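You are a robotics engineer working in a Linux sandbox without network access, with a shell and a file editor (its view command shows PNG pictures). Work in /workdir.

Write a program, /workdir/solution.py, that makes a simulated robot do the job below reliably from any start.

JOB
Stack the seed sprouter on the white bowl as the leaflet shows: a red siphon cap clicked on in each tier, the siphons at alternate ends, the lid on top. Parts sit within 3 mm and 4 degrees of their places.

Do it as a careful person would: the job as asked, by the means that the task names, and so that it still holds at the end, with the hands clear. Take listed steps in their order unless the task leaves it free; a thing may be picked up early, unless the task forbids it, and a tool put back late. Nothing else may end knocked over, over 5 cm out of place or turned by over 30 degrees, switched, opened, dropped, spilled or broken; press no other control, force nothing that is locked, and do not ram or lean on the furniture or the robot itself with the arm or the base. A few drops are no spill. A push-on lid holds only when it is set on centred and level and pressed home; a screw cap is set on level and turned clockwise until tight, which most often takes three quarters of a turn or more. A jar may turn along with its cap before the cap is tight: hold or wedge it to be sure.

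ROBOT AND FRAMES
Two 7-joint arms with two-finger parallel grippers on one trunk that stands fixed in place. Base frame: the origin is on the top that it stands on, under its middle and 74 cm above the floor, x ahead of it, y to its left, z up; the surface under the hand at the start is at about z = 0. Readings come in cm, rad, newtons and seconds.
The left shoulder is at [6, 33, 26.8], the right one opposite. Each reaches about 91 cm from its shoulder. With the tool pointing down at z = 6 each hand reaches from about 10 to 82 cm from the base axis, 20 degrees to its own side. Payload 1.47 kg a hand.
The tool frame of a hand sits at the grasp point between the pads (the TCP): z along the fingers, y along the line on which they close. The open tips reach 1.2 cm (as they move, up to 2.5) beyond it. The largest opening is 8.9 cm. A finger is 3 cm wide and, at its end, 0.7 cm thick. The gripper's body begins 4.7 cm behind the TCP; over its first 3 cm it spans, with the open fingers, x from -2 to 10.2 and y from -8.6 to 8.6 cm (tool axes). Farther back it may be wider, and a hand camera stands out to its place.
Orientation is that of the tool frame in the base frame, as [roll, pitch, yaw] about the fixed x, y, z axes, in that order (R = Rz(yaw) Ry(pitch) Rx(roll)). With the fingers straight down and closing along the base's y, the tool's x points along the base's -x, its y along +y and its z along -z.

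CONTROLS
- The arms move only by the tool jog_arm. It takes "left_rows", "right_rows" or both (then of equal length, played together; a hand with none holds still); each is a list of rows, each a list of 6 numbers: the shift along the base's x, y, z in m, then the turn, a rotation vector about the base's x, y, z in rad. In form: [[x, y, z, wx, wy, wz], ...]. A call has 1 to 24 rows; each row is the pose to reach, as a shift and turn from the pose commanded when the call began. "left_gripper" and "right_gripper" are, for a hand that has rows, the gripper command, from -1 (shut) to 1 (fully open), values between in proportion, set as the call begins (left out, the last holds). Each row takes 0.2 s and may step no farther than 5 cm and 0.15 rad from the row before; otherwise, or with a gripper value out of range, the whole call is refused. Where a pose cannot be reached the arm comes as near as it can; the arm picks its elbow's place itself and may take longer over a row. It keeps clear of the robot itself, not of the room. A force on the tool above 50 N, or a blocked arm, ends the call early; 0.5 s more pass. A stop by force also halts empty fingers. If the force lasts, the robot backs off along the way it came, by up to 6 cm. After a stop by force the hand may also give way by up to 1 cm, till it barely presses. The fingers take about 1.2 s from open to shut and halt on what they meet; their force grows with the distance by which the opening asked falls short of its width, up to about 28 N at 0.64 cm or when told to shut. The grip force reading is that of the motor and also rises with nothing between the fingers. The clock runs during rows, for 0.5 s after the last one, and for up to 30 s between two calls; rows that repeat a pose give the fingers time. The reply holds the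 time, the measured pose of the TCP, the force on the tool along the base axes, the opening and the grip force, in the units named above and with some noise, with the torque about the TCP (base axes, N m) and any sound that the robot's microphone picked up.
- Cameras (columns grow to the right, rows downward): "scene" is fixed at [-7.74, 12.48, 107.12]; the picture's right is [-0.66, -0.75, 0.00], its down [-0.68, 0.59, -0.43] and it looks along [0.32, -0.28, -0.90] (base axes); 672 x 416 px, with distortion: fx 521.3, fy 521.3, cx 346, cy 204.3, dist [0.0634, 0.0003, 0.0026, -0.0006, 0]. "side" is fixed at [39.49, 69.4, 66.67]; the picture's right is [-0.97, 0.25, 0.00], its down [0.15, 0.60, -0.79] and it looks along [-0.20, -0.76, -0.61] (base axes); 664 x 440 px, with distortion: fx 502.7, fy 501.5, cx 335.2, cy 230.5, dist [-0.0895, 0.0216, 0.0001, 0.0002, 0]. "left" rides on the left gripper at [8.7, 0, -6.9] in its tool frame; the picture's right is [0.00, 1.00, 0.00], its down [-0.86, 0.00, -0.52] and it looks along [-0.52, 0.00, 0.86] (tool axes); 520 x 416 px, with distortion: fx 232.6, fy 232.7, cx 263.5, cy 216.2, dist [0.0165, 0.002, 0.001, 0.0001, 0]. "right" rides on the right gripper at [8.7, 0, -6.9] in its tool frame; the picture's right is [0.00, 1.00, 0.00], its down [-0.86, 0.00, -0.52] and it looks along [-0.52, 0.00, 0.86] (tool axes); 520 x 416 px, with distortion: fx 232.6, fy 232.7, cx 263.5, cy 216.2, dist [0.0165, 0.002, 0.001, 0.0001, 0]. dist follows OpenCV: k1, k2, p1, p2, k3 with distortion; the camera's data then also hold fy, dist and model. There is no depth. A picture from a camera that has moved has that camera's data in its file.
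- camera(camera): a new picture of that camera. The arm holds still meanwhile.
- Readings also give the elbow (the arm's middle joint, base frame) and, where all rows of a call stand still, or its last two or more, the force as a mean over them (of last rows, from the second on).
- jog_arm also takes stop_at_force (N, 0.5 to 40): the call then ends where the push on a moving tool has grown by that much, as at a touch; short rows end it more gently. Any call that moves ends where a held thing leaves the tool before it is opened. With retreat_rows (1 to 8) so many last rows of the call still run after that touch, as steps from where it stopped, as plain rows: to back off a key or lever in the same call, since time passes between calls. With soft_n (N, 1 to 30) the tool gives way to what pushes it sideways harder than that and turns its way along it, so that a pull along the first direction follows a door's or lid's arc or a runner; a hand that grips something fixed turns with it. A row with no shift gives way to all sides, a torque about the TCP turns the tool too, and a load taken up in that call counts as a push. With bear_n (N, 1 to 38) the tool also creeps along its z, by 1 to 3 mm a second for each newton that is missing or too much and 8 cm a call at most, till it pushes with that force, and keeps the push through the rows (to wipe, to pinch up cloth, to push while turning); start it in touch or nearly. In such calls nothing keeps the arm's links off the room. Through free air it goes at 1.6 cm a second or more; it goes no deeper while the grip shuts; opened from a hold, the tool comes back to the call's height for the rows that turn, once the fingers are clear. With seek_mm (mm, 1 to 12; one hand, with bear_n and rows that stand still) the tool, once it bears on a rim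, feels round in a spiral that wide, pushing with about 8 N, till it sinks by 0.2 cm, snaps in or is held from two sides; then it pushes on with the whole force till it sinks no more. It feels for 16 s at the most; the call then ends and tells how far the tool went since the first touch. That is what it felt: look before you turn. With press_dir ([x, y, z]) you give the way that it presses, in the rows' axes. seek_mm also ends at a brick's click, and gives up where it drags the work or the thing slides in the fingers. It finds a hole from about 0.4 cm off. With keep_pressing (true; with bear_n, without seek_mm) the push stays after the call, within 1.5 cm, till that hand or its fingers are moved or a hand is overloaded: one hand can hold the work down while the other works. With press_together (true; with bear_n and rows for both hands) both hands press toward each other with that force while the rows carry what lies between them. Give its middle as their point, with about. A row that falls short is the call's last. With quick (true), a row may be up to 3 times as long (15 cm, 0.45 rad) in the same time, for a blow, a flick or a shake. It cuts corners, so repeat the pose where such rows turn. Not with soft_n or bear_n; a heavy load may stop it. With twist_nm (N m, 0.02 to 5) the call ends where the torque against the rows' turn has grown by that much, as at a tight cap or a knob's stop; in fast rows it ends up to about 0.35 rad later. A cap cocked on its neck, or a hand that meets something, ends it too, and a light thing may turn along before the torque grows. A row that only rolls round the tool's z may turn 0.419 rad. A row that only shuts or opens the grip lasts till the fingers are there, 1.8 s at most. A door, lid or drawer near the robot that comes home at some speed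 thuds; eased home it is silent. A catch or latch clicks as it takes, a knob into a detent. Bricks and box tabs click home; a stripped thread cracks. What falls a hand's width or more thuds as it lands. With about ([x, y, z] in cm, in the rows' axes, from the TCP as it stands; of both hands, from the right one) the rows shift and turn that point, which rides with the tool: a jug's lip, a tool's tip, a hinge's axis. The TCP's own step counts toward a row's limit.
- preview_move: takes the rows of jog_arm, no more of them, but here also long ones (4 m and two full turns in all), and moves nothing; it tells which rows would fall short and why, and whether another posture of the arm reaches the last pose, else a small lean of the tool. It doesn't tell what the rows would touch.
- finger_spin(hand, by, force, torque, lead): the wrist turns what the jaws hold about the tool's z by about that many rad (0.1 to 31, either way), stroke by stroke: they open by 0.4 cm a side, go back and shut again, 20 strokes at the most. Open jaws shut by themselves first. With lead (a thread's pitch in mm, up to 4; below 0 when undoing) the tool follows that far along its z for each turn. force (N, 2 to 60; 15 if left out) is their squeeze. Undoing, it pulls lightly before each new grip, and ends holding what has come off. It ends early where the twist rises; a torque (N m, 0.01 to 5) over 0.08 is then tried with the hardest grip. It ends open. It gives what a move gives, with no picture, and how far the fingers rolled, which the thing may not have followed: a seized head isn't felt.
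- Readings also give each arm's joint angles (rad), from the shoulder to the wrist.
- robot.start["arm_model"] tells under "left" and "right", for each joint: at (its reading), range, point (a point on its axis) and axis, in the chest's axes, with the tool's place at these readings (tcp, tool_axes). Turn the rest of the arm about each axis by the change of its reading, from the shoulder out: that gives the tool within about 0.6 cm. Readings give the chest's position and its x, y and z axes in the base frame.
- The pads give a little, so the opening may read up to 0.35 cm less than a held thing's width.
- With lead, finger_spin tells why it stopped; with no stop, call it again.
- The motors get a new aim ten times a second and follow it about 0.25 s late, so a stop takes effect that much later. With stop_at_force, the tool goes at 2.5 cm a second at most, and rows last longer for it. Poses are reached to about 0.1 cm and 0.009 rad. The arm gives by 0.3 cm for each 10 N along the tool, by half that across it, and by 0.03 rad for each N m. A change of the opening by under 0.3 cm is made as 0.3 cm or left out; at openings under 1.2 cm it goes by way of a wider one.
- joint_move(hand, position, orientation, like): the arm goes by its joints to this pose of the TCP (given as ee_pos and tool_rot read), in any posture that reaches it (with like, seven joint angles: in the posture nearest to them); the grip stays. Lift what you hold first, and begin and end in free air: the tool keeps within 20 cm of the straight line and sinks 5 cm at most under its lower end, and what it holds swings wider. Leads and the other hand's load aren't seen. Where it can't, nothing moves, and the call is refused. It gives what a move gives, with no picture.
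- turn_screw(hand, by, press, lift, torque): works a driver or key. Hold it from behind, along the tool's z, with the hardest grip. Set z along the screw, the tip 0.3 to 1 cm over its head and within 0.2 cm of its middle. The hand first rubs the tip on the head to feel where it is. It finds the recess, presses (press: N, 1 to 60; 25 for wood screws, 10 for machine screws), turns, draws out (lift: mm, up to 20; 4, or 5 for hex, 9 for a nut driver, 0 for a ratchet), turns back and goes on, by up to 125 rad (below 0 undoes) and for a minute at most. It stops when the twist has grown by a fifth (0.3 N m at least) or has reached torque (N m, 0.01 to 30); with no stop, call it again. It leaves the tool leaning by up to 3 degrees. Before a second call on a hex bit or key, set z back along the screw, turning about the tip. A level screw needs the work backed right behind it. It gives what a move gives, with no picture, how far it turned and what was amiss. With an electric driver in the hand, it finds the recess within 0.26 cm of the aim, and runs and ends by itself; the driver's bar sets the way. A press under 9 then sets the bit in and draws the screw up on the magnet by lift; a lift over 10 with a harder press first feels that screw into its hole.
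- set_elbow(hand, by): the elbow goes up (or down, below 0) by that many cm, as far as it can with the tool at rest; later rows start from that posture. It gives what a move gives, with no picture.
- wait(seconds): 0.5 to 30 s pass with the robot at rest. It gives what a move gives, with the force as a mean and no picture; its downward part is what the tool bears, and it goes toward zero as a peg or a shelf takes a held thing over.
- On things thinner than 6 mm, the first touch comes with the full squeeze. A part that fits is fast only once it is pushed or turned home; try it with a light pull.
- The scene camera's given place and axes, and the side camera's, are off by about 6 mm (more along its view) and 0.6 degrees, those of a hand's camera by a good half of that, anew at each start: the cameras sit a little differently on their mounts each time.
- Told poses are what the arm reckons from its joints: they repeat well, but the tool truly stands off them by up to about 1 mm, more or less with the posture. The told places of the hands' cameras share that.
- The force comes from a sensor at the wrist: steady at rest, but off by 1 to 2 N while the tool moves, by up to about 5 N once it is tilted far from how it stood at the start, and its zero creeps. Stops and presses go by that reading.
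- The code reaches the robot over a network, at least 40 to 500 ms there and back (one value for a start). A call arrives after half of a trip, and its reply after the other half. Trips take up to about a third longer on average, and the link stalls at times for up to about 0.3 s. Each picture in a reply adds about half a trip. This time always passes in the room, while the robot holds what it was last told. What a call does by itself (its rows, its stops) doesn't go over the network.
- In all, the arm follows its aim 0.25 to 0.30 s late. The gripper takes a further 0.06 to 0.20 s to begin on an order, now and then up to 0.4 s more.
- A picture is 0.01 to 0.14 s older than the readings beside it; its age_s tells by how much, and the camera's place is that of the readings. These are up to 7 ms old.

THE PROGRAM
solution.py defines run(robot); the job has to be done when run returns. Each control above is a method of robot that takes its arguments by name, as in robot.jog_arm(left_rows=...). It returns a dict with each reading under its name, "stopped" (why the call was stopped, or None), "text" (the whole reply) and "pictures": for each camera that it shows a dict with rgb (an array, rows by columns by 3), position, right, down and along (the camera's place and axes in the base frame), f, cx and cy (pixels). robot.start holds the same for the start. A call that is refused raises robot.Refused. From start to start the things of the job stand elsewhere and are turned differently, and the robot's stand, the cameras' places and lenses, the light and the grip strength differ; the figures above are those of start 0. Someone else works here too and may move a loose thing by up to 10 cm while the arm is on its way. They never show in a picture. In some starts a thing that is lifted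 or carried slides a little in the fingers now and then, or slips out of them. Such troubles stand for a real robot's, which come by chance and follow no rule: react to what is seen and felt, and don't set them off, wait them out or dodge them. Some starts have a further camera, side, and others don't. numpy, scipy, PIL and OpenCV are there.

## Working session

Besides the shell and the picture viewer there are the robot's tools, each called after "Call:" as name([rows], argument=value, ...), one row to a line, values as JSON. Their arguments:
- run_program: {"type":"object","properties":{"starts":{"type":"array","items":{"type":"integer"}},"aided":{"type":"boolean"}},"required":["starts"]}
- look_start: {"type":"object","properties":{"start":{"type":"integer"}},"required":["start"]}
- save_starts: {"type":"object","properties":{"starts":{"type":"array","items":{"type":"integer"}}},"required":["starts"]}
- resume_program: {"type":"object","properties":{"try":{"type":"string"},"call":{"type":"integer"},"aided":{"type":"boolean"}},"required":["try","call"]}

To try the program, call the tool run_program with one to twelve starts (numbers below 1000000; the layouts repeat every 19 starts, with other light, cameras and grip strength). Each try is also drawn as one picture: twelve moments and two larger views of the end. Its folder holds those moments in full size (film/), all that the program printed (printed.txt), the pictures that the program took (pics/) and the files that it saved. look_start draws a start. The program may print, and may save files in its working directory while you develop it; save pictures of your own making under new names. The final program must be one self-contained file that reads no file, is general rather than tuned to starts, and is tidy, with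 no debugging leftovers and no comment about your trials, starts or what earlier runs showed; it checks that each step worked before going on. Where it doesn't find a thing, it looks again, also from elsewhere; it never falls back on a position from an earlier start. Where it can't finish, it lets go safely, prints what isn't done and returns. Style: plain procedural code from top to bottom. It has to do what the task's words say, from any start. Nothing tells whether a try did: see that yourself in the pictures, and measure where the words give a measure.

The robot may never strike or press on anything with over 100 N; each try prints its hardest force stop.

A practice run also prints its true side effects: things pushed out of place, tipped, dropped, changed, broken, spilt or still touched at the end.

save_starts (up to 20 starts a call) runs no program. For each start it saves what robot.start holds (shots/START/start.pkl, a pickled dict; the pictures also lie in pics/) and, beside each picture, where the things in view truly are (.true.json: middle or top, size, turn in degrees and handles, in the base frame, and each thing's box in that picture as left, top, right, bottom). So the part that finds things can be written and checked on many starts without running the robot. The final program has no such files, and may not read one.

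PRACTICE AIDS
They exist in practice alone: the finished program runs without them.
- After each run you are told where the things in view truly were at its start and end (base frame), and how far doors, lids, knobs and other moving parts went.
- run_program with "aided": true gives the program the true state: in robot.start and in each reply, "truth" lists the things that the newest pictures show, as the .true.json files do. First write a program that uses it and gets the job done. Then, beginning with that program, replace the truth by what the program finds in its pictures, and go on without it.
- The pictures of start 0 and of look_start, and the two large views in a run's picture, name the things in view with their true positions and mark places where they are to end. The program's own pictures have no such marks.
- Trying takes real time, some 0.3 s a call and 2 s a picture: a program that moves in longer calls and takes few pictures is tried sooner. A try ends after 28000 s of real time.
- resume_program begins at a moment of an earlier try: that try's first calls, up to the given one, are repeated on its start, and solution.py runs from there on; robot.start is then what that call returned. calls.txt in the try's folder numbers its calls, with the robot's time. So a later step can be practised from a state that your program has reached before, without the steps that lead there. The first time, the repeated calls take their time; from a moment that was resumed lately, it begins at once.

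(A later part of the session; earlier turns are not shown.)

```bash
cd /workdir && cat src/c_vision.py
```

```text
# ---------------------------------------------------------------- pictures

def placed(item, points):
    return points @ item["R"].T + item["p"]


def moved(item, change, frame=None):
    """The thing shifted and turned in its own frame, or in another one."""
    origin, axes = frame or (item["p"], item["R"])
    rotation = Rotation.from_rotvec(axes @ change[3:]).as_matrix()
    return {**item, "p": origin + axes @ change[:3] + rotation @ (item["p"] - origin), "R": rotation @ item["R"]}


def held(hand):
    """What a hand holds, in the base frame."""
    p, R = pose(hand)
    load = state["load"][hand]
    return thing(load["kind"], p + R @ load["p"], R @ load["R"])


def in_tool(p, R, item):
    return thing(item["kind"], (item["p"] - p) @ R, R.T @ item["R"])


def corners(kind):
    """Points whose hull is the thing; for all but a cap, the first ring of them is the rim."""
    if kind == "cap":
        angles = np.linspace(0, 2 * np.pi, 32, endpoint=False)
        rings = ((CAP_RADIUS, -CAP_HALF), (CAP_RADIUS, CAP_HALF - 0.12), (CAP_RADIUS - 0.12, CAP_HALF))
        return np.vstack([np.c_[r * np.cos(angles), r * np.sin(angles), np.full(32, z)] for r, z in rings])
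    if kind == "leaflet":
        side = ((-1, 0), (LEAFLET_DEPTH, 0), (LEAFLET_DEPTH, LEAFLET_HEIGHT), (LEAFLET_DEPTH - 1, LEAFLET_HEIGHT))
        return np.array([(x, s * (LEAFLET_HALF + 1), z) for x, z in side for s in (-1, 1)])
    rings = ((0, 0), (0, FOOT - DEPTH[kind]), (WALL, -DEPTH[kind]))
    return np.vstack([np.c_[outline(inset), np.full(len(outline()), z)] for inset, z in rings])


def in_camera(view, points):
    camera = moved(view["told"], state["mount"][view["name"]])
    return (points - camera["p"]) @ camera["R"]


def eye(view):
    return moved(view["told"], state["mount"][view["name"]])["p"]


def project(view, points):
    v = in_camera(view, points)
    x, y = np.clip(np.moveaxis(v[..., :2] / np.maximum(v[..., 2:], 0.05), -1, 0), -30, 30)
    k1, k2, p1, p2, k3 = view["dist"]
    r2 = np.minimum(x * x + y * y, 2.5)
    gain = 1 + r2 * (k1 + r2 * (k2 + r2 * k3))
    bent = [x * gain + 2 * p1 * x * y + p2 * (r2 + 2 * x * x), y * gain + p1 * (r2 + 2 * y * y) + 2 * p2 * x * y]
    return np.stack(bent, -1) * view["focal"] + view["centre"]


def ray(view, pixel):
    K = np.array([[view["focal"][0], 0, view["centre"][0]], [0, view["focal"][1], view["centre"][1]], [0, 0, 1]])
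    flat = cv2.undistortPoints(np.array([[pixel]], float), K, view["dist"])[0, 0]
    return unit(moved(view["told"], state["mount"][view["name"]])["R"] @ np.r_[flat, 1])


def sample(image, pixels):
    return map_coordinates(image, [pixels[..., 1], pixels[..., 0]], order=1, output=np.float32)


def cover(view, mask, points):
    """Blank out what lies behind the hull of these points."""
    ahead = points[in_camera(view, points)[:, 2] > 0.5]
    if len(ahead) >= 3:
        cv2.fillConvexPoly(mask, cv2.convexHull(project(view, ahead).round().astype(np.int32)), 0)


def past_hand(view, hand):
    """1 where the camera's own hand is not in the way."""
    mask = np.zeros(view["shape"], np.float32)
    mask[3:-3, 3:-3] = 1
    p, R = pose(hand)
    inner, tip = opening(hand) / 2, tip_reach(opening(hand))
    finger = ((-0.05, tip + 0.12), (0.8, tip + 0.12), (1.55, tip - 2), (1.7, tip - 4), (-0.05, -4.7))
    link = ((1.9, tip - 4.0), (4.6 - inner / 4, -4.7), (0, -4.7))
    for part in (finger, link):
        for side in (-1, 1):
            cover(view, mask, np.array([(x, side * (inner + y), z) for x in (-1.6, 1.6) for y, z in part]) @ R.T + p)
    cover(view, mask, np.array([(x, y, z) for x in (-3.0, 3.2) for y in (-6, 6) for z in (-4.55, -7)]) @ R.T + p)
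    return mask


def past_robot(view, hand):
    """1 where no part of the robot is in the way."""
    mask = view["near"].copy()
    star = unit(np.array([v for v in np.ndindex(3, 3, 3) if v != (1, 1, 1)]) - 1.0)
    for centre, radius in zip(POST_BALLS[:, :3], POST_BALLS[:, 3]):
        cover(view, mask, centre + radius * star)
    for arm in HANDS:
        centres, radii, _, links = robot_balls(arm, joints(arm), opening(arm))
        for centre, radius, link in zip(centres[0], radii, links):
            if arm != hand or link <= 2:
                cover(view, mask, centre + (radius + 0.5) * star)
    return mask


def take_picture(name):
    """A picture with maps of how green, white and red it is when set against the table's wood."""
    call("wait", seconds=0.5)
    return read_picture(name, call("camera", camera=name)["pictures"][name])


def read_picture(name, shot):
    p, R = pose(name)
    told = thing("camera", p + R @ CAMERA_PLACE, R @ np.c_[[0, 1, 0], CAMERA_DOWN, CAMERA_ALONG])
    view = {"name": name, "told": told, "shape": shot["rgb"].shape[:2],
            "focal": np.array([shot["f"], shot.get("fy", shot["f"])]), "centre": np.array([shot["cx"], shot["cy"]]),
            "dist": np.array(shot.get("dist", np.zeros(5)), float)}
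    view["near"] = past_hand(view, name)
    view["free"] = past_robot(view, name)
    rgb = cv2.GaussianBlur(np.asarray(shot["rgb"], np.float32), (0, 0), 0.7)
    if name not in state["wood"]:
        pixels = project(view, ground_grid(10, 60, -45, 50, 1.0, 0.0))
        colours = np.stack([sample(rgb[..., k], pixels) for k in range(3)], -1)[sample(view["free"], pixels) > 0.5]
        colours = (colours + 1) / (colours[:, :1] + 1)
        warm = colours[(colours[:, 1] < 0.97) & (colours[:, 1] > 0.55)]
        state["wood"][name] = np.median(warm[warm[:, 2] <= np.percentile(warm[:, 2], 75)], axis=0)
    r, g, b = np.moveaxis(rgb / state["wood"][name], -1, 0)
    plain = 0.68 * r + 0.32 * b
    view["bright"] = r
    view["blue"] = np.log((b + 6) / (r + 6))
    view["amount"] = {"green": g - plain, "white": b - r, "red": (r - g) / np.sqrt(r + g + 20)}
    green = np.clip((np.log((g + 6) / (plain + 6)) - 0.08) / 0.2, 0, 1)
    view["share"] = {"green": green, "white": np.clip((view["blue"] - 0.06) / 0.2, 0, 1) * (1 - green),
                     "red": np.clip((np.log((r + 6) / (g + 6)) - 0.1) / 0.4, 0, 1)}
    return view


def hide(view, items):
    """The same picture with these things blanked out."""
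    mask = view["free"].copy()
    for item in items:
        if item is not None:
            cover(view, mask, placed(item, corners(item["kind"]) * 1.04))
    return {**view, "free": mask}


def ground_grid(x0, x1, y0, y1, cell, z):
    y, x = np.meshgrid(np.arange(y0, y1, cell), np.arange(x0, x1, cell))
    return np.stack([x, y, np.full(x.shape, z)], -1)


def from_above(views, colour, grid):
    """How much of a colour the points of a grid show (0.5 where no picture has them), and which are seen."""
    total, weight = np.zeros((2,) + grid.shape[:-1], np.float32)
    for view in views:
        pixels = project(view, grid)
        steep = np.abs(unit(grid - eye(view))[..., 2]) ** 12 * (sample(view["free"], pixels) > 0.99)
        total += steep * sample(view["share"][colour], pixels)
        weight += steep
    return np.where(weight > 0, total / (weight + 1e-20), 0.5).astype(np.float32), weight > 0


# ---------------------------------------------------------------- fitting outlines

def hull_points(view, item, local):
    """Points of a thing evenly along the outline that these corners make in a picture, and the outline's normals."""
    v = in_camera(view, placed(item, local))
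    flat = v[:, :2] / np.maximum(v[:, 2:], 0.5)
    a = cv2.convexHull(flat.astype(np.float32), returnPoints=False)[:, 0]
    b = np.roll(a, -1)
    length = np.linalg.norm(flat[b] - flat[a], axis=1)
    ends = np.cumsum(length)
    along = np.linspace(0, ends[-1], 48 if item["kind"] == "cap" else 180, endpoint=False)
    k = np.searchsorted(ends, along, side="right")
    share = ((ends[k] - along) / length[k] / v[a[k], 2])[:, None]
    share /= share + ((along - ends[k] + length[k]) / length[k] / v[b[k], 2])[:, None]
    return local[b[k]] + share * (local[a[k]] - local[b[k]]), unit(flat[b[k]] - flat[a[k]])[:, ::-1] * [1, -1]


def contour(view, item, rim_only):
    """Where a thing's colour ends in a picture; a tier's glossy wall shows no green at a grazing angle."""
    local = corners(item["kind"])
    if item["kind"] == "cap":
        points, normals = hull_points(view, item, local)
        use = (points[:, 2] < 0.1 - CAP_HALF) | (not rim_only)
        return points[use], normals[use]
    rim, low = hull_points(view, item, local[:len(outline())]), hull_points(view, item, local)
    points, normals = np.vstack([rim[0], low[0]]), np.vstack([rim[1], low[1]])
    outward = unit(np.sign(points) * np.maximum(np.abs(points) - [HALF_LENGTH - CORNER, HALF_WIDTH - CORNER, 9], 0))
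    facing = (unit((eye(view) - item["p"]) @ item["R"] - points) * outward).sum(1)
    grazing, plain = (0.17, 0.32) if item["kind"] == "tier" else (0.0, -0.1)
    use = np.where(np.arange(len(points)) < len(rim[0]), facing < grazing,
                   (facing > plain) & (points[:, 2] < -1e-6) & (not rim_only))
    return points[use], normals[use]


def edge_points(view, item, reach, rim_only):
    """Where a thing's outline runs in a picture: its own points, their pixels and normals, and how many were sought."""
    points, normals = contour(view, item, rim_only)
    pixels = project(view, placed(item, points))
    use = (sample(view["free"], pixels + 3 * normals) > 0.99) & (sample(view["free"], pixels - 3 * normals) > 0.99)
    points, pixels, normals = points[use], pixels[use], normals[use]
    steps = np.arange(-reach - 4, reach + 4.1, 0.25)
    across = pixels[:, None] + steps[:, None] * normals[:, None]
    colour = COLOUR[item["kind"]]
    share = sample(view["share"][colour], across)
    profile = share if reach > 2 else sample(view["amount"][colour], across)
    fall = -gaussian_filter1d(profile, 3, axis=1, order=1)
    fall *= (sample(view["free"], across) > 0.99) * (1 - 0.4 * (steps / reach) ** 2 * (reach > 2))
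    best = fall[:, 16:-16].argmax(1) + 16
    rows = np.arange(len(best))
    before, peak, after = fall[rows, best - 1], fall[rows, best], fall[rows, best + 1]
    offset = steps[best] + 0.125 * np.clip((after - before) / np.maximum(2 * peak - before - after, 1e-6), -1, 1)
    good = (share[rows, best - 8] - share[rows, best + 12] > 0.25) & (peak >= np.maximum(before, after))
    return points[good], (pixels + offset[:, None] * normals)[good], normals[good], len(points)


def edge_errors(view, item, edges):
    points, pixels, normals, _ = edges
    return ((project(view, placed(item, points)) - pixels) * normals).sum(1)


def softened(errors, scale):
    """Errors far over the scale count less and less."""
    return np.sign(errors) * scale * np.sqrt(np.log1p((errors / scale) ** 2))


def fit(views, item, doubt, reaches=(12, 6, 3, 2, 2), rim_only=False, frame=None):
    """Lay a thing's outline on the pictures' edges; doubt tells how far each of its six freedoms may be off.

    The result also holds the share of the outline that was found, and how well that fixes its place.
    """
    doubt = np.array(doubt, float)
    blur = BLUR * (2.4 if item["kind"] == "cap" else 1)
    change = np.zeros(7)        # the seventh is how far blur and shade shift all edges outward

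    def errors(x):
        now = moved(item, x[:6] * doubt, frame)
        return np.concatenate([edge_errors(view, now, e) + blur * x[6] for view, e in zip(views, edges)])

    for reach in reaches:
        edges = [edge_points(view, moved(item, change[:6] * doubt, frame), reach, rim_only) for view in views]
        solution = least_squares(lambda x: np.r_[softened(errors(x), max(0.6, reach / 3)), x], change, max_nfev=25)
        change = solution.x
    left = np.abs(errors(change))
    J = solution.jac[:-7, :6][left < 1]
    spread = np.sqrt(np.diag(np.linalg.inv(J.T @ J + np.eye(6)))) * doubt
    return {**moved(item, change[:6] * doubt, frame), "found": (left < 1).sum() / max(sum(e[3] for e in edges), 8 if item["kind"] == "cap" else 20),
            "error": np.minimum(np.r_[left, np.abs(change)], 2).mean(), "spread": np.linalg.norm(spread[:3]), "edges": edges}


def best_change(view, item, changes, frame, rim_only):
    """Of these changes, the one that best lays a thing's outline on the edge of its colour."""
    points, normals = contour(view, item, rim_only)
    pixels = project(view, np.array([placed(moved(item, change, frame), points) for change in changes]))
    share, score = view["share"][COLOUR[item["kind"]]], 0.0
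    for width in (2, 4) if item["kind"] == "cap" else (3, 8):
        inner, outer = pixels - width * normals, pixels + width * normals
        score += (sample(share, inner) - sample(share, outer)) * sample(view["free"], inner) * sample(view["free"], outer)
    return changes[score.sum(1).argmax()]


def fit_mount(hand, bowl, sightings):
    """Correct a hand camera's told place from the bowl's rim in several pictures.

    Gives the bowl as it then stands, and whether all the pictures agree.
    """
    bowl = thing("bowl", [*bowl["p"][:2], BOWL_HEIGHT], turn("z", yaw_of(bowl["R"])))

    def errors(x):
        state["mount"][hand] = x[:6] * MOUNT_DOUBT
        now = moved(bowl, x[7:13] * STANDING["bowl"])
        return [edge_errors(view, {**now, "p": now["p"] + ARM_DOUBT * off}, edges) + BLUR * x[6]
                for (view, edges), off in zip(sightings, x[13:].reshape(-1, 3))]

    x = np.zeros(13 + 3 * len(sightings))
    for scale in (8.0, 0.8):
        x = least_squares(lambda x: np.r_[softened(np.concatenate(errors(x)), scale), x], x, max_nfev=30).x
    left = np.array([np.median(np.abs(e)) for e in errors(x)])
    log("   mount", hand, state["mount"][hand][:3], np.degrees(state["mount"][hand][3:]), "bias", BLUR * x[6], left, moved(bowl, x[7:13] * STANDING["bowl"])["p"], "arm", np.abs(x[13:]).max() * ARM_DOUBT)
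    return moved(bowl, x[7:13] * STANDING["bowl"]), left.max() < 0.7 and np.abs(x[13:]).max() < 6


# ---------------------------------------------------------------- finding things

def find_trays(views, kind, height, box, count):
    """The best places for a bowl, tier or lid within a box (x0, x1, y0, y1), each with its score."""
    cell = 0.4
    grid = ground_grid(box[0] - 10, box[1] + 10, box[2] - 10, box[3] + 10, cell, height - (1.5 if kind == "tier" else 0))
    image = from_above(views, COLOUR[kind], grid)[0]
    stamp = ground_grid(-10.4, 10.5, -10.4, 10.5, cell, 0.0)
    if kind == "tier":
        glare = from_above(views, "white", grid)[0]
        bonus = np.minimum(cv2.blur(image, (25, 25)) - 0.5, 0)
        image = np.maximum(image, np.minimum(image + glare, 0.7))
    else:
        green, seen = from_above(views, "green", grid + UP * (1.0 if kind == "lid" else -2.0))
        knob = np.minimum(cv2.dilate(cv2.blur(green * seen, (3, 3)), np.ones((7, 7))), 0.8)
        bonus = 0.6 * (knob - 0.8 if kind == "lid" else -knob)
    yaws = np.arange(0, 180, 6)
    scores = []
    for yaw in yaws:
        d = across_outline(stamp @ turn("z", yaw))
        inner, outer = (d < -0.2) & (d > -2.5), (d > 0.2) & (d < 1.6)
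        kernel = (inner / inner.sum() - 0.8 * outer / outer.sum()).astype(np.float32)
        scores.append(cv2.filter2D(image, -1, kernel) + bonus)
    scores = np.array(scores)[:, 25:-25, 25:-25]
    grid = grid[25:-25, 25:-25]
    found = []
    for _ in range(count):
        k, i, j = np.unravel_index(scores.argmax(), scores.shape)
        found.append({**thing(kind, [*grid[i, j, :2], height], turn("z", yaws[k])), "score": scores[k, i, j]})
        scores[:, across_outline((grid - found[-1]["p"]) @ found[-1]["R"]) < 3.5] = -1
    return found


def find_leaflet(views):
    """The leaflet is a long white sheet whose lower edge stands on the table, facing the robot."""
    grid = ground_grid(25, 80, -60, 70, 0.5, 0.0)
    image = from_above(views, "white", grid)[0]
    stamp = ground_grid(-10, 10.1, -26, 26.1, 0.5, 0.0)
    best = (-np.inf, None)
    for yaw in np.arange(-16, 17, 1.0):
        x, y, _ = np.moveaxis(stamp @ turn("z", yaw), -1, 0)
        inner = (x > 0) & (x < 2) & (np.abs(y) < LEAFLET_HALF)
        outer = (np.abs(x) < 2) & (np.abs(y) < LEAFLET_HALF + 3) & ~inner
        score = cv2.filter2D(image, -1, (inner / inner.sum() - outer / outer.sum()).astype(np.float32))
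        if score.max() > best[0]:
            best = (score.max(), thing("leaflet", grid.reshape(-1, 3)[score.argmax()], turn("z", yaw)))
    log("leaflet", best[0], best[1]["p"], yaw_of(best[1]["R"]))
    return best[1] if best[0] > 0.4 else None


def find_table_ends(views):
    """How far the wood runs to the right, where a wall stands, and to the left."""
    grid = ground_grid(12, 42, -90, 90, 1.0, 0.0)
    white, seen = from_above(views, "white", grid)
    wood = ((white < 0.25) & seen).mean(0) > 0.35
    return grid[0, wood, 1].min() + 1.5, grid[0, wood, 1].max()


def red_spots(view, height):
    """Cap-sized red spots: each with its place at this height, its pixel and its outline."""
    count, labels, stats, centres = cv2.connectedComponentsWithStats(
        ((view["share"]["red"] > 0.7) & (view["free"] > 0)).astype(np.uint8))
    spots = []
    for k in np.flatnonzero(stats[1:count, 4] >= 5) + 1:
        direction = ray(view, centres[k])
        p = eye(view) + direction * (height - eye(view)[2]) / min(direction[2], -0.1)
        area = stats[k, 4] * (in_camera(view, p)[2] / view["focal"][0]) ** 2
        if 0.5 < area < 16 and view["share"]["red"][labels == k].max() > 0.99:
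            hull = cv2.convexHull(np.argwhere(labels == k)[:, ::-1].astype(np.float32))[:, 0]
            spots.append({"p": p, "pixel": hull.min(0) / 2 + hull.max(0) / 2, "hull": hull, "area": area})
    return spots


def fit_cap(views, spots):
    """A cap from its spot in each of two or more pictures, with either end taken for the shut one."""
    across = [np.eye(3) - np.outer(d, d) for d in (ray(view, spot["pixel"]) for view, spot in zip(views, spots))]
    p = np.linalg.solve(sum(across), sum(M @ eye(view) for M, view in zip(across, views)))
    angles = np.linspace(0, 2 * np.pi, 16, endpoint=False)
    ways = np.array([np.cos(angles), np.sin(angles)])

    def misfit(cap):
        gaps = [(project(view, placed(cap, corners("cap"))) @ ways).max(0) - (spot["hull"] @ ways).max(0)
                for view, spot in zip(views, spots)]
        return sum(np.var(gap[:8] + gap[8:]) for gap in gaps)

    caps = []
    for tilts, lean_doubt in (((0,), 0.01), ((90,), 0.01), ((30, 60), 0.3)):
        guesses = [thing("cap", p, turn("z", yaw) @ turn("y", tilt)) for tilt in tilts for yaw in range(0, 360, 12)]
        guess = min(guesses, key=misfit)
        level = (p, turn("z", np.degrees(np.arctan2(-guess["R"][0, 1], guess["R"][1, 1]))))
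        cap = fit(views, guess, (1, 1, 1, 0.01, lean_doubt, 0.5), (4, 3, 2, 2), frame=level)
        leaning = 15 < tilt_of(cap["R"]) % 90 < 75
        if leaning or lean_doubt < 0.1:
            caps.append((cap["found"] - cap["error"] / 3 - 0.06 * leaning, cap))
    log("   cap fits", [(round(tilt_of(c["R"])), round(c["found"], 2), round(c["error"], 2)) for _, c in caps])
    cap = max(caps, key=lambda pair: pair[0])[1]
    tilt, heading = tilt_of(cap["R"]), np.degrees(np.arctan2(cap["R"][1, 2], cap["R"][0, 2]))
    return {**cap, "R": turn("z", heading) @ turn("y", tilt if 15 < tilt % 90 < 75 else 90 * round(tilt / 90))}


def hole_votes(view, cap):
    """Above 0 where the picture shows that the cap's z points to its shut end, below 0 for the reverse."""
    angles = np.linspace(0, 2 * np.pi, 16, endpoint=False)
    circle = np.c_[np.cos(angles), np.sin(angles), np.zeros(16)]
    for end in (-1, 1):
        middle = UP * end * CAP_HALF
        facing = unit(eye(view) - placed(cap, middle)) @ cap["R"][:, 2] * end
        inner, outer = (project(view, placed(cap, middle + radius * circle)) for radius in (0.15, 0.64))
        hidden = sample(view["free"], outer).min() < 0.99 or np.median(sample(view["share"]["red"], outer)) < 0.3
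        if facing > 0.35 and not hidden:
            ratio = sample(view["bright"], inner).mean() / np.percentile(sample(view["bright"], outer), 25)
            log("   end", end, "facing", facing, "ratio", ratio)
            return end * np.clip((ratio - 0.87) / 0.12, -1, 1) * min(1.0, (facing - 0.3) / 0.3)
    return 0.0


def spigot_votes(view, tier):
    """Above 0 where the spigot is at the tier's +x end: it is round, and the ribs stop short of it."""
    marks = []
    for end in (1, -1):
        patch = ground_grid(4.0, 6.3, -3.2, 3.21, 0.08, -3.5) * [end, 1, 1]
        pixels = project(view, placed(tier, patch))
        if sample(view["free"], pixels).mean() < 0.95:
            return 0.0
        image = np.log(sample(view["bright"], pixels) + 10)
        side, strips = np.abs(patch[0, :, 1]), image.mean(0)
        ribs = np.abs(strips - gaussian_filter1d(strips, 3))[(side > 1.4) & (side < 3)].mean()
        marks.append(np.log((np.abs(image[4:] - image[:-4])[:, side < 1.0].mean() + 1e-3) / (ribs + 1e-3)))
    log("   spigot", marks[0] - marks[1])
    return marks[0] - marks[1]


def dot_votes(view, bowl):
    """Above 0 where the picture shows that the bowl's blue dot is on its -y wall, below 0 for the reverse."""
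    angles = np.linspace(0, 2 * np.pi, 12, endpoint=False)
    for side in (-1, 1):
        middle = np.array([0.0, side * HALF_WIDTH, -BOWL_HEIGHT / 2])
        disc = middle + 0.55 * np.c_[np.cos(angles), np.zeros(12), np.sin(angles)]
        pixels = project(view, placed(bowl, np.array([disc, disc + [2.3, 0, 0], disc - [2.3, 0, 0]])))
        facing = unit(eye(view) - placed(bowl, middle)) @ bowl["R"][:, 1] * side
        if facing > 0.25 and sample(view["free"], pixels).min() > 0.99:
            blue = sample(view["blue"], pixels).mean(1)
            log("   dot side", side, "facing", facing, blue[0] - blue[1:].mean())
            return -side * np.clip((blue[0] - blue[1:].mean() - 0.12) / 0.1, -1, 1)
    return 0.0
```

```bash
cd /workdir && cat src/d_look.py
```

```text
# ---------------------------------------------------------------- looking about

def busy_penalty(hand):
    """It is worth a little to go on with the arm that is at work."""
    return 0.6 * (np.abs(joints(hand) - PARKED).max() < 0.2)


def aim(target, eyes, hands=HANDS, most=22.0):
    """A plan to put a hand camera at one of these (cost, place), with the target well in its picture."""
    options = []
    for cost, place in eyes:
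        sight = unit(target - place)
        for lean in (CAMERA_SLANT, 12.0, -8.0):
            for yaw in range(0, 360, 30):
                R = tool_axes(yaw, lean)
                off = np.degrees(np.arccos(min(1.0, sight @ R @ CAMERA_ALONG)))
                if off < most and sight @ R @ CAMERA_DOWN < 0.15:
                    options.append({"cost": cost + off / 50, "route": [(place - R @ CAMERA_PLACE, R)]})
    return cheapest(choose(hand, [{**option, "cost": option["cost"] + busy_penalty(hand)} for option in options],
                           WIDE, floor=SAFE_HEIGHT + 0.4) for hand in hands)


def look(plan):
    if not (plan and travel(plan)):
        return None
    set_gap(plan["hand"], WIDE)
    return take_picture(plan["hand"])


def look_down(target, height, hands=HANDS):
    eyes = [(np.hypot(x, y) / 3 + up / 5, target + [x, y, height + up])
            for x, y in ((0, 0), (3, 0), (0, 3), (0, -3), (7, 0)) for up in (0, 4)]
    return look(aim(target, eyes, hands))


def nearer_hand(item):
    return "left" if item["p"][1] > 0 else "right"


def box_round(item, reach):
    x, y, _ = item["p"]
    return x - reach, x + reach, y - reach, y + reach


def same_way(item, like):
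    """These things look the same after half a turn: take the way round that is nearer to the known one."""
    return item if item["R"][:, 0] @ like["R"][:, 0] > 0 else {**item, "R": item["R"] @ turn("z", 180)}


def well_seen(item, share=0.6):
    return item is not None and item["found"] > share and item["spread"] < 0.25


def stack_top():
    return stack_parts()[-1]


def note_stack(top):
    yaw = yaw_of(top["R"]) + 180 * max(state["level"] - 1, 0)
    state["bowl"] = thing("bowl", top["p"] - UP * TIER_RISE * state["level"], turn("z", yaw))


def find_stack(view):
    """Measure the stack's top rim anew; someone may have shifted it."""
    top = stack_top()
    doubt = (1, 1, 0.1, 0.003, 0.003, 0.1)
    seen = fit([view], top, doubt, rim_only=True)
    if not well_seen(seen, 0.75):
        view = hide(view, [state["leaflet"]])
        rough = find_trays([view], top["kind"], top["p"][2], box_round(top, 12), 1)[0]
        again = fit([view], same_way(rough, top), doubt, rim_only=True)
        seen = again if again["found"] > seen["found"] else seen
    log("   stack", seen["p"], yaw_of(seen["R"]), "shift", seen["p"] - top["p"], "found", seen["found"], seen["spread"], "tilt", tilt_of(seen["R"]), off_truth(seen))
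    if not well_seen(seen, 0.55) or abs(seen["p"][2] - top["p"][2]) > 0.5:
        return False
    note_stack(seen)
    return True


def look_at_stack():
    """A picture from above in which the stack was found, or None."""
    for height in (18, 23, 30):
        view = look_down(stack_top()["p"], height)
        if view and find_stack(view):
            return view
    return None


def extra_views():
    """Pictures from over the corners and the middle of the table."""
    views = []
    for x, y in ((22, 40), (45, 45), (33, 0), (14, -14), (24, state["side"] + 14), (48, state["side"] + 16)):
        views.append(look_down(np.array([x, y, 0.0]), 34))
    return [view for view in views if view]


def survey(thorough=False):
    """Find roughly all that is not stacked yet; tells whether all of it was found."""
    views = extra_views() if thorough else []
    for hand in sorted(HANDS, key=busy_penalty) * 2:
        go_to(hand, LOOKOUT)
    for hand in HANDS:
        set_gap(hand, WIDE)
        views.append(take_picture(hand))
    if state["leaflet"] is None:
        state["leaflet"] = find_leaflet(views)
        state["side"], state["end"] = find_table_ends(views)
        if state["leaflet"] is not None:
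            state["front"] = state["leaflet"]["p"][0] + LEAFLET_DEPTH
    views = [hide(view, [state["leaflet"]]) for view in views]
    table = (6, state["front"] - 5, state["side"] + 3, state["end"] - 3)
    lid = find_trays(views, "lid", BOARD + DEPTH["lid"], table, 1)[0]
    state["lid"] = lid if lid["score"] > 0.55 else None
    if state["level"] == 0 and state["astray"] is None:
        bowl = find_trays([hide(view, [state["lid"]]) for view in views], "bowl", BOWL_HEIGHT, table, 1)[0]
        if bowl["score"] > 0.5 and (state["bowl"] is None or np.linalg.norm(bowl["p"] - state["bowl"]["p"]) > 3):
            state["bowl"] = same_way(bowl, state["bowl"] or bowl)
    others = [hide(view, stack_parts() + [state["lid"]]) for view in views]
    tiers = find_trays(others, "tier", BOARD + DEPTH["tier"], table, 5)
    taken = [item["p"] for item in stack_parts() + [state["lid"]] if item is not None] + list(SHOULDER.values())
    state["tiers"] = [tier for tier in tiers if tier["score"] > 0.42
                      and all(np.linalg.norm((tier["p"] - p)[:2]) > 6 for p in taken)][:3 - state["level"]]
    state["caps"] = []
    for view in sorted(views, key=lambda view: eye(view)[1]):
        for spot in red_spots(hide(view, stack_parts()), 1.5):
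            x, y, _ = spot["p"]
            known = [cap for cap in state["caps"] if cap["source"] is not view]
            if -12 < x < state["front"] + 3 and state["side"] - 3 < y < state["end"] + 1:
                if all(np.linalg.norm(cap["p"] - spot["p"]) > 3 for cap in known):
                    state["caps"].append({**thing("cap", spot["p"], np.eye(3)), "source": view})
    log("survey", *[(t["kind"], t["p"], round(t["score"], 2)) for t in [lid] + tiers], "caps", [c["p"] for c in state["caps"]], "bowl", state["bowl"] and state["bowl"]["p"], state["side"], state["end"])
    return all_found()


def all_found():
    loose = len(state["tiers"]) + len(state["caps"]) + (state["lid"] is not None) + (state["astray"] is not None)
    return state["bowl"] is not None and loose + state["level"] + state["clicked"] + state["capped"] >= 7


def bowl_views(hand):
    """Where to look at the bowl from: near and far, off the picture's middle, and from both long sides."""
    bowl = state["bowl"]
    outward = yaw_of(np.c_[bowl["p"] - SHOULDER[hand]])
    views = []
    for yaw, aside, height in ((130, 0, 17), (0, 11, 24), (0, -11, 24), (-130, 0, 19)):
        options = []
        for swing in (0, 20, -20, 40, -40):
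            for lean in (CAMERA_SLANT, 18.0):
                R = tool_axes(outward + yaw + swing, lean)
                place = bowl["p"] + UP * height + aside * R[:, 1]
                options.append({"cost": abs(swing) / 40 + (lean < 20), "route": [(place - R @ CAMERA_PLACE, R)]})
        views.append(options)
    for side in (90, -90):
        options = []
        for swing in (0, 15, -15, 30, -30):
            for slant in (44, 36):
                R = tool_axes(yaw_of(bowl["R"]) + side + swing, CAMERA_SLANT - slant)
                route = [(bowl["p"] - R @ (22 * CAMERA_ALONG + CAMERA_PLACE), R)]
                options.append({"cost": abs(swing) / 30 + (slant < 40), "route": route})
        views.insert(1 if (yaw_of(bowl["R"]) + side - outward) % 360 < 180 else -1, options)
    return views


def calibrate(hand):
    """Learn how the hand's camera really sits, from the bowl; also see on which side the bowl's blue dot is."""
    sightings, plans = [], bowl_views(hand)
    for options in plans:
        view = look(choose(hand, options, WIDE, floor=SAFE_HEIGHT + 0.4))
        if view is None:
            continue
        view = hide(view, [state["leaflet"], state["lid"]])
        rough = same_way(find_trays([view], "bowl", BOWL_HEIGHT, box_round(state["bowl"], 12), 1)[0], state["bowl"])
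        seen = fit([view], rough, (2, 2, 1, 0.02, 0.02, 0.2), rim_only=True)
        log("   bowl", seen["p"], yaw_of(seen["R"]), rough["score"], seen["found"], seen["spread"])
        if rough["score"] > 0.4 and np.linalg.norm((rough["p"] - state["bowl"]["p"])[:2]) > 3:
            state["bowl"] = rough
            return False
        if well_seen(seen):
            sightings.append((view, seen["edges"][0]))
    if len(sightings) < 4:
        return False
    bowl, agree = fit_mount(hand, state["bowl"], sightings)
    if not agree:
        state["mount"][hand] = np.zeros(6)
        return False
    state["dot"] += sum(dot_votes(view, bowl) for view, _ in sightings)
    note_stack(bowl)
    return True


def measure_tray(view, item):
    """A loose tier or the lid in a near picture, wherever it now stands."""
    kind = item["kind"]
    masked = hide(view, [other for other in obstacles([item]) if other["kind"] in ("leaflet", "bowl")])
    seen = fit([view], item, STANDING[kind])
    if not well_seen(seen, 0.8):
        for rough in find_trays([masked], kind, item["p"][2], box_round(item, 12), 2):
            taken = any(np.linalg.norm((rough["p"] - o["p"])[:2]) < 4 for o in obstacles([item]) if o["kind"] == kind)
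            for doubt in (STANDING[kind], (3, 3, 3, 0.3, 0.3, 0.3)) if rough["score"] > 0.35 and not taken else ():
                again = fit([view], same_way(rough, item), doubt, (20, 12, 6, 3, 2, 2))
                seen = again if again["found"] > seen["found"] + 0.05 else seen
    log("  ", kind, seen["p"], yaw_of(seen["R"]), "tilt", tilt_of(seen["R"]), "shift", seen["p"] - item["p"], "found", seen["found"], seen["spread"], off_truth(seen))
    if not well_seen(seen):
        return None
    shift = np.linalg.norm((seen["p"] - item["p"])[:2])
    item.update(p=seen["p"], R=seen["R"])
    return shift


def inspect_tray(item):
    """Look at a loose tier or the lid from straight above; of a tier, also see at which end its spigot is."""
    votes = 0.0
    for height in (18, 21, 16, 24):
        view = look_down(item["p"], height, [nearer_hand(item)]) or look_down(item["p"], height)
        shift = measure_tray(view, item) if view else None
        if shift is None or shift > 2.5:
            continue
        votes += spigot_votes(view, item) if item["kind"] == "tier" else 9.0
        if abs(votes) > 1.5:
            item["R"] = item["R"] @ turn("z", 0 if votes > 0 else 180)
            return True
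    return False


def nearest_spot(view, cap, reach=12.0):
    """The red spot that is this cap, and none of the others."""
    others = [c for c in state["caps"] if c is not cap]
    spots = red_spots(hide(view, [state["leaflet"]]), cap["p"][2])
    if state["clicked"] == state["level"] or cap["p"][2] < BOWL_HEIGHT:
        spots = [s for s in spots if all(sample(hide(view, stack_parts())["free"], s["pixel"][None]) > 0)]
    spots = [s for s in spots if np.linalg.norm(s["p"] - cap["p"]) < min(
        [reach] + [max(d, 12 * (d > 2.5)) for d in (np.linalg.norm((s["p"] - c["p"])[:2]) for c in others)])]
    return min(spots, key=lambda spot: np.linalg.norm(spot["p"] - cap["p"]), default=None)


def cap_eyes(cap, views, ends):
    """Places to see a cap from: in free sight, well apart from the earlier ones and, if asked, facing an end."""
    eyes = []
    blocking = obstacles([cap])
    for slant in (0, 20, 35, 48):
        for heading in range(0, 360, 30) if slant else (0,):
            way = turn("z", heading) @ turn("y", slant) @ UP
            line = cap["p"] + np.linspace(1.5, 16, 20)[:, None] * way
            nearest = min([np.degrees(np.arccos(min(1, way @ unit(eye(view) - cap["p"])))) for view in views] + [40])
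            room = min([distance_to(item, line).min() for item in blocking] + [1.6])
            if room > 0.4 and nearest > 18:
                cost = (40 - nearest) / 12 + 2.5 * (1.6 - room) + (0 if views else slant / 30)
                cost += 8 * max(0.72 - abs(way @ cap["R"][:, 2]), 0) if ends else 0
                eyes += [(cost, cap["p"] + 19 * way), (cost + 0.5, cap["p"] + 23 * way)]
    return eyes


def inspect_cap(cap, hands=HANDS):
    """Look at a cap from several sides, till its place, its axis and its open end are sure."""
    views, spots, seen = [], [], None
    for _ in range(7):
        plan = aim(cap["p"], cap_eyes(cap, views, seen is not None), [views[0]["name"]] if views else hands)
        if plan is None and views:
            hands, views, spots = [other(views[0]["name"])], [], []
            continue
        view = look(plan)
        if view is None:
            continue
        spot = nearest_spot(view, cap)
        if spot is None:
            return False
        if np.linalg.norm(spot["p"] - cap["p"]) > 2.5:
            views, spots, seen = [], [], None
            cap["p"] = spot["p"]
            continue
        views, spots = views + [view], spots + [spot]
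        if len(views) == 1:
            cap["p"] = spot["p"]
            continue
        seen = fit_cap(views[-3:], spots[-3:])
        log("   cap", seen["p"], seen["R"][:, 2], "found", seen["found"], seen["spread"], off_truth(seen))
        if not well_seen(seen, 0.7) or seen["p"][2] < 0.3:
            views, spots, seen = views[-1:], spots[-1:], None
            continue
        votes = sum(hole_votes(view, seen) for view in views)
        cap.update(p=seen["p"], R=seen["R"] @ turn("x", 0 if votes >= 0 else 180))
        if abs(votes) >= 0.8:
            return True
    return False
```

```bash
cd /workdir && cat src/e_handle.py
```

```text
# ---------------------------------------------------------------- taking and putting down

def holding(hand):
    load = state["load"][hand]
    return load is not None and HELD_GAP[load["kind"]][0] < opening(hand) < HELD_GAP[load["kind"]][1]


def tool_for(item, load):
    """The tool pose at which a thing that sits so in the hand has this pose."""
    R = item["R"] @ load["R"].T
    return item["p"] - R @ load["p"], R


def grip(item, p, R, gap, cost=0.0):
    """The option of taking a thing at this tool pose; one that is like a failed grip costs more."""
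    for place, axes, blocked in state["failed"]:
        if np.linalg.norm(place - item["p"]) < 2.0 and abs(axes[:, 1] @ R[:, 1]) > 0.9:
            cost += 4.0 if blocked else 1.0 + 1.5 * (angle_between(axes, R) < 15)
    load = in_tool(p, R, item)
    return {"cost": cost, "load": load, "gap": gap, "route": [(p, R), hover_over(p, R, gap, load)]}


def forget(item):
    state["tiers"] = [tier for tier in state["tiers"] if tier is not item]
    state["caps"] = [cap for cap in state["caps"] if cap is not item]
    state["lid"] = None if state["lid"] is item else state["lid"]


def squared(load):
    """How a thing sits in the hand once the pads have drawn it to their middle and turned it flat to them."""
    R = load["R"]
    if load["kind"] == "tier":
        k = np.abs(R[1, :2]).argmax()
        normal = R[:, k] * np.sign(R[1, k])
        touched, twist = -np.sign(load["p"][1]) * normal * ([HALF_LENGTH, HALF_WIDTH][k] - WALL / 2), np.cross(normal, [0, 1, 0])
    else:
        touched = R[:, 2] * (load["kind"] == "lid")
        twist = np.cross(R[:, 2], unit(R[:, 2] * ([0, 1, 0] if abs(R[1, 2]) > 0.7 else [1, 0, 1])))
    rotation = Rotation.from_rotvec(twist).as_matrix()
    return thing(load["kind"], (load["p"] + touched) * [1, 0, 1] - rotation @ touched, rotation @ R)


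def firmness(middle, axis):
    """How well the pads cover a cap with this middle and axis in the tool frame, from 0 to 1."""
    points = middle[..., None, :] + np.linspace(-CAP_HALF, CAP_HALF, 23)[:, None] * axis
    by_ends = 0.35 * (abs(axis[1]) > 0.7)
    depth = np.minimum(PAD_HALF - np.abs(points[..., 0]), tip_reach(2 * CAP_RADIUS) + by_ends - points[..., 2])
    return np.clip(depth / 0.4, 0, 1).mean(-1)


def take(item, plan):
    """From the pose over a thing: go down, shut the fingers on it and lift it."""
    hand = plan["hand"]
    p, R = tool_for(item, plan["load"])
    over = np.r_[p[:2], pose(hand)[0][2]]
    short = lower(hand, p, R) if settle(hand, over, R) else 9.0
    now = in_tool(*pose(hand), item)
    blocked = short > 0.3 and not (item["kind"] == "cap" and short < 1.2 and firmness(now["p"], now["R"][:, 2]) > 0.14)
    if short > 0.08:
        rise(hand, 0.1)
    if not blocked:
        set_gap(hand, 0)
        state["load"][hand] = squared(in_tool(*pose(hand), item))
        log("   shut", opening(hand), force(hand), state["load"][hand]["p"])
    if holding(hand):
        forget(item)
        state["taken"] = item
        if not (rise(hand, 1.0, pace=0.3) or jog(hand, over, pace=1.2)) and holding(hand):
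            return True
    else:
        state["failed"].append((item["p"], R, blocked))
    return False


def clicked():
    return "snap" in state["heard"] or "click" in state["heard"]


def press(hand, newtons):
    """Press down harder and harder, easing off any side load, till a click is heard or this force is reached."""
    zero, way = force(hand), [np.zeros(3)]
    for _ in range(16):
        push = force(hand) - zero
        if clicked() or push[2] > newtons - 1:
            break
        shift = np.r_[np.clip(0.02 * push[:2], -0.15, 0.15), -np.clip(0.03 * (newtons - push[2]), 0.06, 0.2)]
        if call("jog_arm", **{hand + "_rows": [np.r_[shift / 100, 0, 0, 0].tolist()] * 2})["stopped"]:
            return
        way.append(way[-1] + shift)
        log("   press", pose(hand)[0], force(hand), state["heard"])
    call("jog_arm", **{hand + "_rows": [np.r_[(step - way[-1]) / 100, 0, 0, 0].tolist() for step in way[::-1]]})


def let_go(hand):
    """Open the fingers a little and draw them straight up."""
    load = state["load"][hand]
    state["load"][hand] = None
    set_gap(hand, OPEN_GAP[load["kind"]])
    rise(hand, 3.5, pace=1.0)


def free_places(kind):
    """The places where tiers or the lid once stood, and where there is room for such a thing now."""
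    points = corners(kind) * [1, 1, 0] * (2.5 if kind == "cap" else 1) + UP
    return [place for place in state["places"] if (kind != "cap" or place["kind"] == "tier")
            and all(distance_to(item, placed(place, points)).min() > 0.2 for item in obstacles())]


def put_back(hand):
    """Set down what a hand still holds, as it stood before, on a free place."""
    load = state["load"][hand]
    if holding(hand):
        come_clear(hand)
        options = []
        for place in free_places(load["kind"]):
            for yaw in range(0, 360, 30 if load["kind"] == "cap" else 180):
                if load["kind"] == "cap":
                    R = turn("z", yaw) @ state["taken"]["R"]
                    goal = thing("cap", place["p"] + UP * cap_height(R[2, 2]), R)
                else:
                    goal = thing(load["kind"], place["p"] + UP * DEPTH[load["kind"]], place["R"] @ turn("z", yaw))
                p, R = tool_for(goal, load)
                options.append({"cost": np.linalg.norm(p - pose(hand)[0]) / 30,
                                "route": [(p, R), hover_over(p, R, opening(hand), load)]})
        plan = choose(hand, options, opening(hand), load)
        if plan:
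            travel(plan)
        for _ in range(8):
            p, R = pose(hand)
            if not holding(hand) or jog(hand, p - UP * 4, pace=0.2, stop_at_force=3.5):
                break
    if load is not None:
        let_go(hand)


def check_load(hand, view):
    """See how the held thing sits in the fingers now; it may have slid.

    Of a cap, one picture cannot tell which way it slid, so one that did counts as not held well.
    """
    item, frame = held(hand), pose(hand)
    kind = item["kind"]
    doubt = np.array(SLIDE[kind])
    view = hide({**view, "free": view["near"]}, [state["leaflet"]] * (kind == "lid"))
    seen = fit([view], item, doubt, (6, 3, 2, 2), kind == "cap", frame)
    if kind == "cap":
        log("   cap in hand", in_tool(*frame, seen)["p"] - state["load"][hand]["p"], "found", seen["found"], off_truth(item))
        return seen["found"] > 0.5 and np.linalg.norm(seen["p"] - item["p"]) < 0.3
    if seen["found"] < 0.85:
        slides = [np.array([x, 0, z, 0, pitch, 0]) for x in np.arange(-1.6, 1.7, 0.2) for z in np.arange(-0.6, 1.7, 0.3)
                  for pitch in np.arange(-0.21, 0.22, 0.035)]
        again = fit([view], moved(item, best_change(view, item, slides, frame, False), frame), doubt, frame=frame)
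        seen = again if again["found"] > seen["found"] + 0.05 else seen
    log("   in hand", in_tool(*frame, seen)["p"], "shift", in_tool(*frame, seen)["p"] - state["load"][hand]["p"], "turn", np.degrees(Rotation.from_matrix(frame[1].T @ seen["R"] @ item["R"].T @ frame[1]).as_rotvec()), "found", seen["found"], seen["spread"], off_truth(seen))
    if well_seen(seen):
        state["load"][hand] = in_tool(*frame, seen)
    return well_seen(seen)


def look_pose(R, load):
    """Where, with these tool axes, the camera sees the stack's rim past what the hand holds."""
    top = stack_top()
    ahead, aside = unit(R[:, 0] * [1, 1, 0]), unit(R[:, 1] * [1, 1, 0])
    length, width = np.abs(np.array([ahead, aside]) @ top["R"][:, :2]) @ [HALF_LENGTH, HALF_WIDTH]
    offset = {"tier": (length - 1.5) * ahead + (width - 1.5) * np.sign(load["p"][1]) * aside + UP * 15,
              "cap": (length - 1.5) * ahead + UP * 15, "lid": 2.0 * ahead + UP * 21}[load["kind"]]
    return top["p"] + offset - R @ CAMERA_PLACE, R


def seats(kind):
    """The ways in which the next thing of this kind may sit on the stack."""
    top = stack_top()
    if kind == "tier":
        return [tier_seat(state["level"])]
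    if kind == "lid":
        return [thing("lid", top["p"] + UP * LID_PLATE, top["R"] @ turn("z", yaw)) for yaw in (0, 180)]
    return [thing("cap", placed(top, SPIGOT + UP * CAP_HALF), top["R"] @ turn("z", yaw)) for yaw in range(0, 360, 15)]


def seat_options(load):
    """Routes from a seat on the stack up to the pose for looking at it, for a thing that sits so in the hand."""
    options = []
    for way, seat in enumerate(seats(load["kind"])):
        p, R = tool_for(seat, load)
        askew = abs(R[:, 1] @ stack_top()["R"][:, 0]) if load["kind"] == "cap" else 0.0
        if askew < 0.6:
            options.append({"cost": 2 * askew, "way": way, "route": [(p, R), (p + UP * 4, R), look_pose(R, load)]})
    return options


def bring_to_stack(hand):
    """Carry the held thing to just over its seat, measuring both on the way; gives the seat, or None."""
    load = state["load"][hand]
    for _ in range(3):
        plan = choose(hand, seat_options(load), opening(hand), spare=stack_parts())
        before = stack_top()["p"]
        if not (plan and travel(plan) and holding(hand) and find_stack(hide(take_picture(hand), [held(hand)]))):
            return None
        if np.linalg.norm(stack_top()["p"] - before) < 1.5:
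            break
    seat = seats(load["kind"])[plan["way"]]
    for _ in range(3):
        p, R = tool_for(seat, state["load"][hand])
        over = p + UP * (4.2 if load["kind"] == "cap" else 2.6)
        if jog(hand, np.r_[p[:2], max(pose(hand)[0][2] - 2, over[2])], R, pace=1.2) or not settle(hand, over, R):
            return None
        if not (holding(hand) and check_load(hand, take_picture(hand))):
            return None
        if np.linalg.norm(tool_for(seat, state["load"][hand])[0] - p) < 0.3:
            return seat
    return None


# ---------------------------------------------------------------- tiers and lid

def tray_grips(item):
    """Ways to pinch a tier's wall, best in the middle of a long side, or to hold the lid by its knob."""
    if item["kind"] == "lid":
        local = [(abs(swing) / 10, UP * (tip_reach(2 * KNOB_RADIUS) + 0.35), yaw + swing)
                 for yaw in (90, -90) for swing in (0, 15, -15)]
    else:
        z = tip_reach(WALL) - 2.0
        local = [(abs(x) / 2, [x, side * (HALF_WIDTH - WALL / 2), z], yaw)
                 for x in (0, 2, -2, 4, -4) for side in (1, -1) for yaw in (0, 180)]
        local += [(2.5, [WALL / 2 - HALF_LENGTH, 0, z], yaw) for yaw in (90, -90)]
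    return [grip(item, placed(item, np.array(p)), item["R"] @ tool_axes(yaw), OPEN_GAP[item["kind"]], cost)
            for cost, p, yaw in local]


def tray_plan(item, hand):
    """The best grip with which this hand can both take a tier or the lid and seat it."""
    options = tray_grips(item)
    onward = [(k, seat["route"]) for k, option in enumerate(options) for seat in seat_options(option["load"])]
    costs = best_postures(hand, [route for _, route in onward], 1.0, None, stack_parts(), -0.5)[0]
    for k, option in enumerate(options):
        option["cost"] += busy_penalty(hand) + min(cost for (owner, _), cost in zip(onward, costs) if owner == k)
    return choose(hand, [option for option in options if option["cost"] < np.inf], OPEN_GAP[item["kind"]], spare=[item])


def take_tray(item):
    """Pick up a tier or the lid; gives the hand that holds it, or None."""
    if not inspect_tray(item):
        return None
    for _ in range(3):
        plan = cheapest(tray_plan(item, hand) for hand in HANDS)
        log("  grip", plan and (plan["hand"], plan["cost"], plan["load"]["p"], plan["posture"]))
        if plan is None or not travel(plan):
            return None
        set_gap(plan["hand"], plan["gap"])
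        shift = measure_tray(take_picture(plan["hand"]), item)
        if shift is None:
            return None
        if shift < 1.0:
            if tilt_of(item["R"]) < 2 and item["p"][2] < BOARD + DEPTH[item["kind"]] + 0.5:
                state["places"].append({**item, "p": item["p"] - UP * DEPTH[item["kind"]]})
            return plan["hand"] if take(item, plan) else None
    return None


def nest(hand):
    """Lower the held tier or lid till its foot is inside the rim below, and let go of it."""
    for nudge in ((0, 0), (0, 0), (0.12, 0.1), (-0.12, -0.1), (0.12, -0.1), (-0.12, 0.1)):
        seat = bring_to_stack(hand)
        if seat is None:
            return False
        p, R = tool_for(moved(seat, np.r_[nudge, np.zeros(4)]), state["load"][hand])
        settle(hand, p + UP * 1.3, R)
        short = lower(hand, p - UP * 0.4, R) - 0.4
        log("  nest", short, state["read"][hand + "_ft_torque"])
        if not holding(hand):
            return False
        if -0.3 < short < 0.33:
            let_go(hand)
            return True
        rise(hand, 3.0)
    return False


def on_stack(kind, view):
    """The tier or lid that lies on the stack, if one does, and whether it is seated there."""
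    seat = seats(kind)[0]
    seen = fit([view], seat, (1, 1, 0.5, 0.05, 0.05, 0.1), rim_only=True)
    if not well_seen(seen, 0.8):
        rough = find_trays([view], kind, seat["p"][2], box_round(seat, 7), 1)[0]
        again = fit([view], same_way(rough, seat), (2, 2, 1.5, 0.2, 0.2, 0.2), (20, 12, 6, 3, 2, 2))
        seen = again if again["found"] > seen["found"] + 0.05 else seen
    off = in_tool(seat["p"], seat["R"], seen)
    log("  on stack", kind, off["p"], "yaw", yaw_of(off["R"]), "tilt", tilt_of(seen["R"]), "found", seen["found"], seen["spread"], off_truth(seen))
    if not well_seen(seen) or off["p"][2] < -2.0:
        return None, False
    seated = abs(off["p"][2]) < 0.25 and tilt_of(seen["R"]) < 1.6 and np.linalg.norm(off["p"][:2]) < 1.0
    return seen, seated and (kind == "lid" or spigot_votes(view, seen) > -1)


def check_top(kind, hands=HANDS):
    """Look whether the next tier, or the lid, sits on the stack as it should; one that lies askew is noted as loose."""
    view = look_down(seats(kind)[0]["p"], 18, hands) or look_down(seats(kind)[0]["p"], 18)
    seen, seated = on_stack(kind, view) if view else (None, False)
    state["astray"] = None if seated else seen
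    if view and seen is None:
        find_stack(view)
    if seated and kind == "tier":
        state["level"] += 1
        note_stack(seen)
    return seated


def stack_tier(attempt):
    """Stack the next tier; the one nearest to the caps goes first, which makes room for handling them."""
    caps = np.mean([cap["p"] for cap in state["caps"]] or [np.zeros(3)], axis=0)
    tiers = sorted(state["tiers"], key=lambda tier: np.linalg.norm(tier["p"] - caps))
    hand = take_tray(state["astray"] or tiers[attempt // 2 % len(tiers)]) if tiers else None
    return hand is not None and nest(hand) and check_top("tier", [hand])


def close_lid(attempt):
    hand = take_tray(state["lid"]) if state["lid"] else None
    return hand is not None and nest(hand) and check_top("lid", [hand])
```

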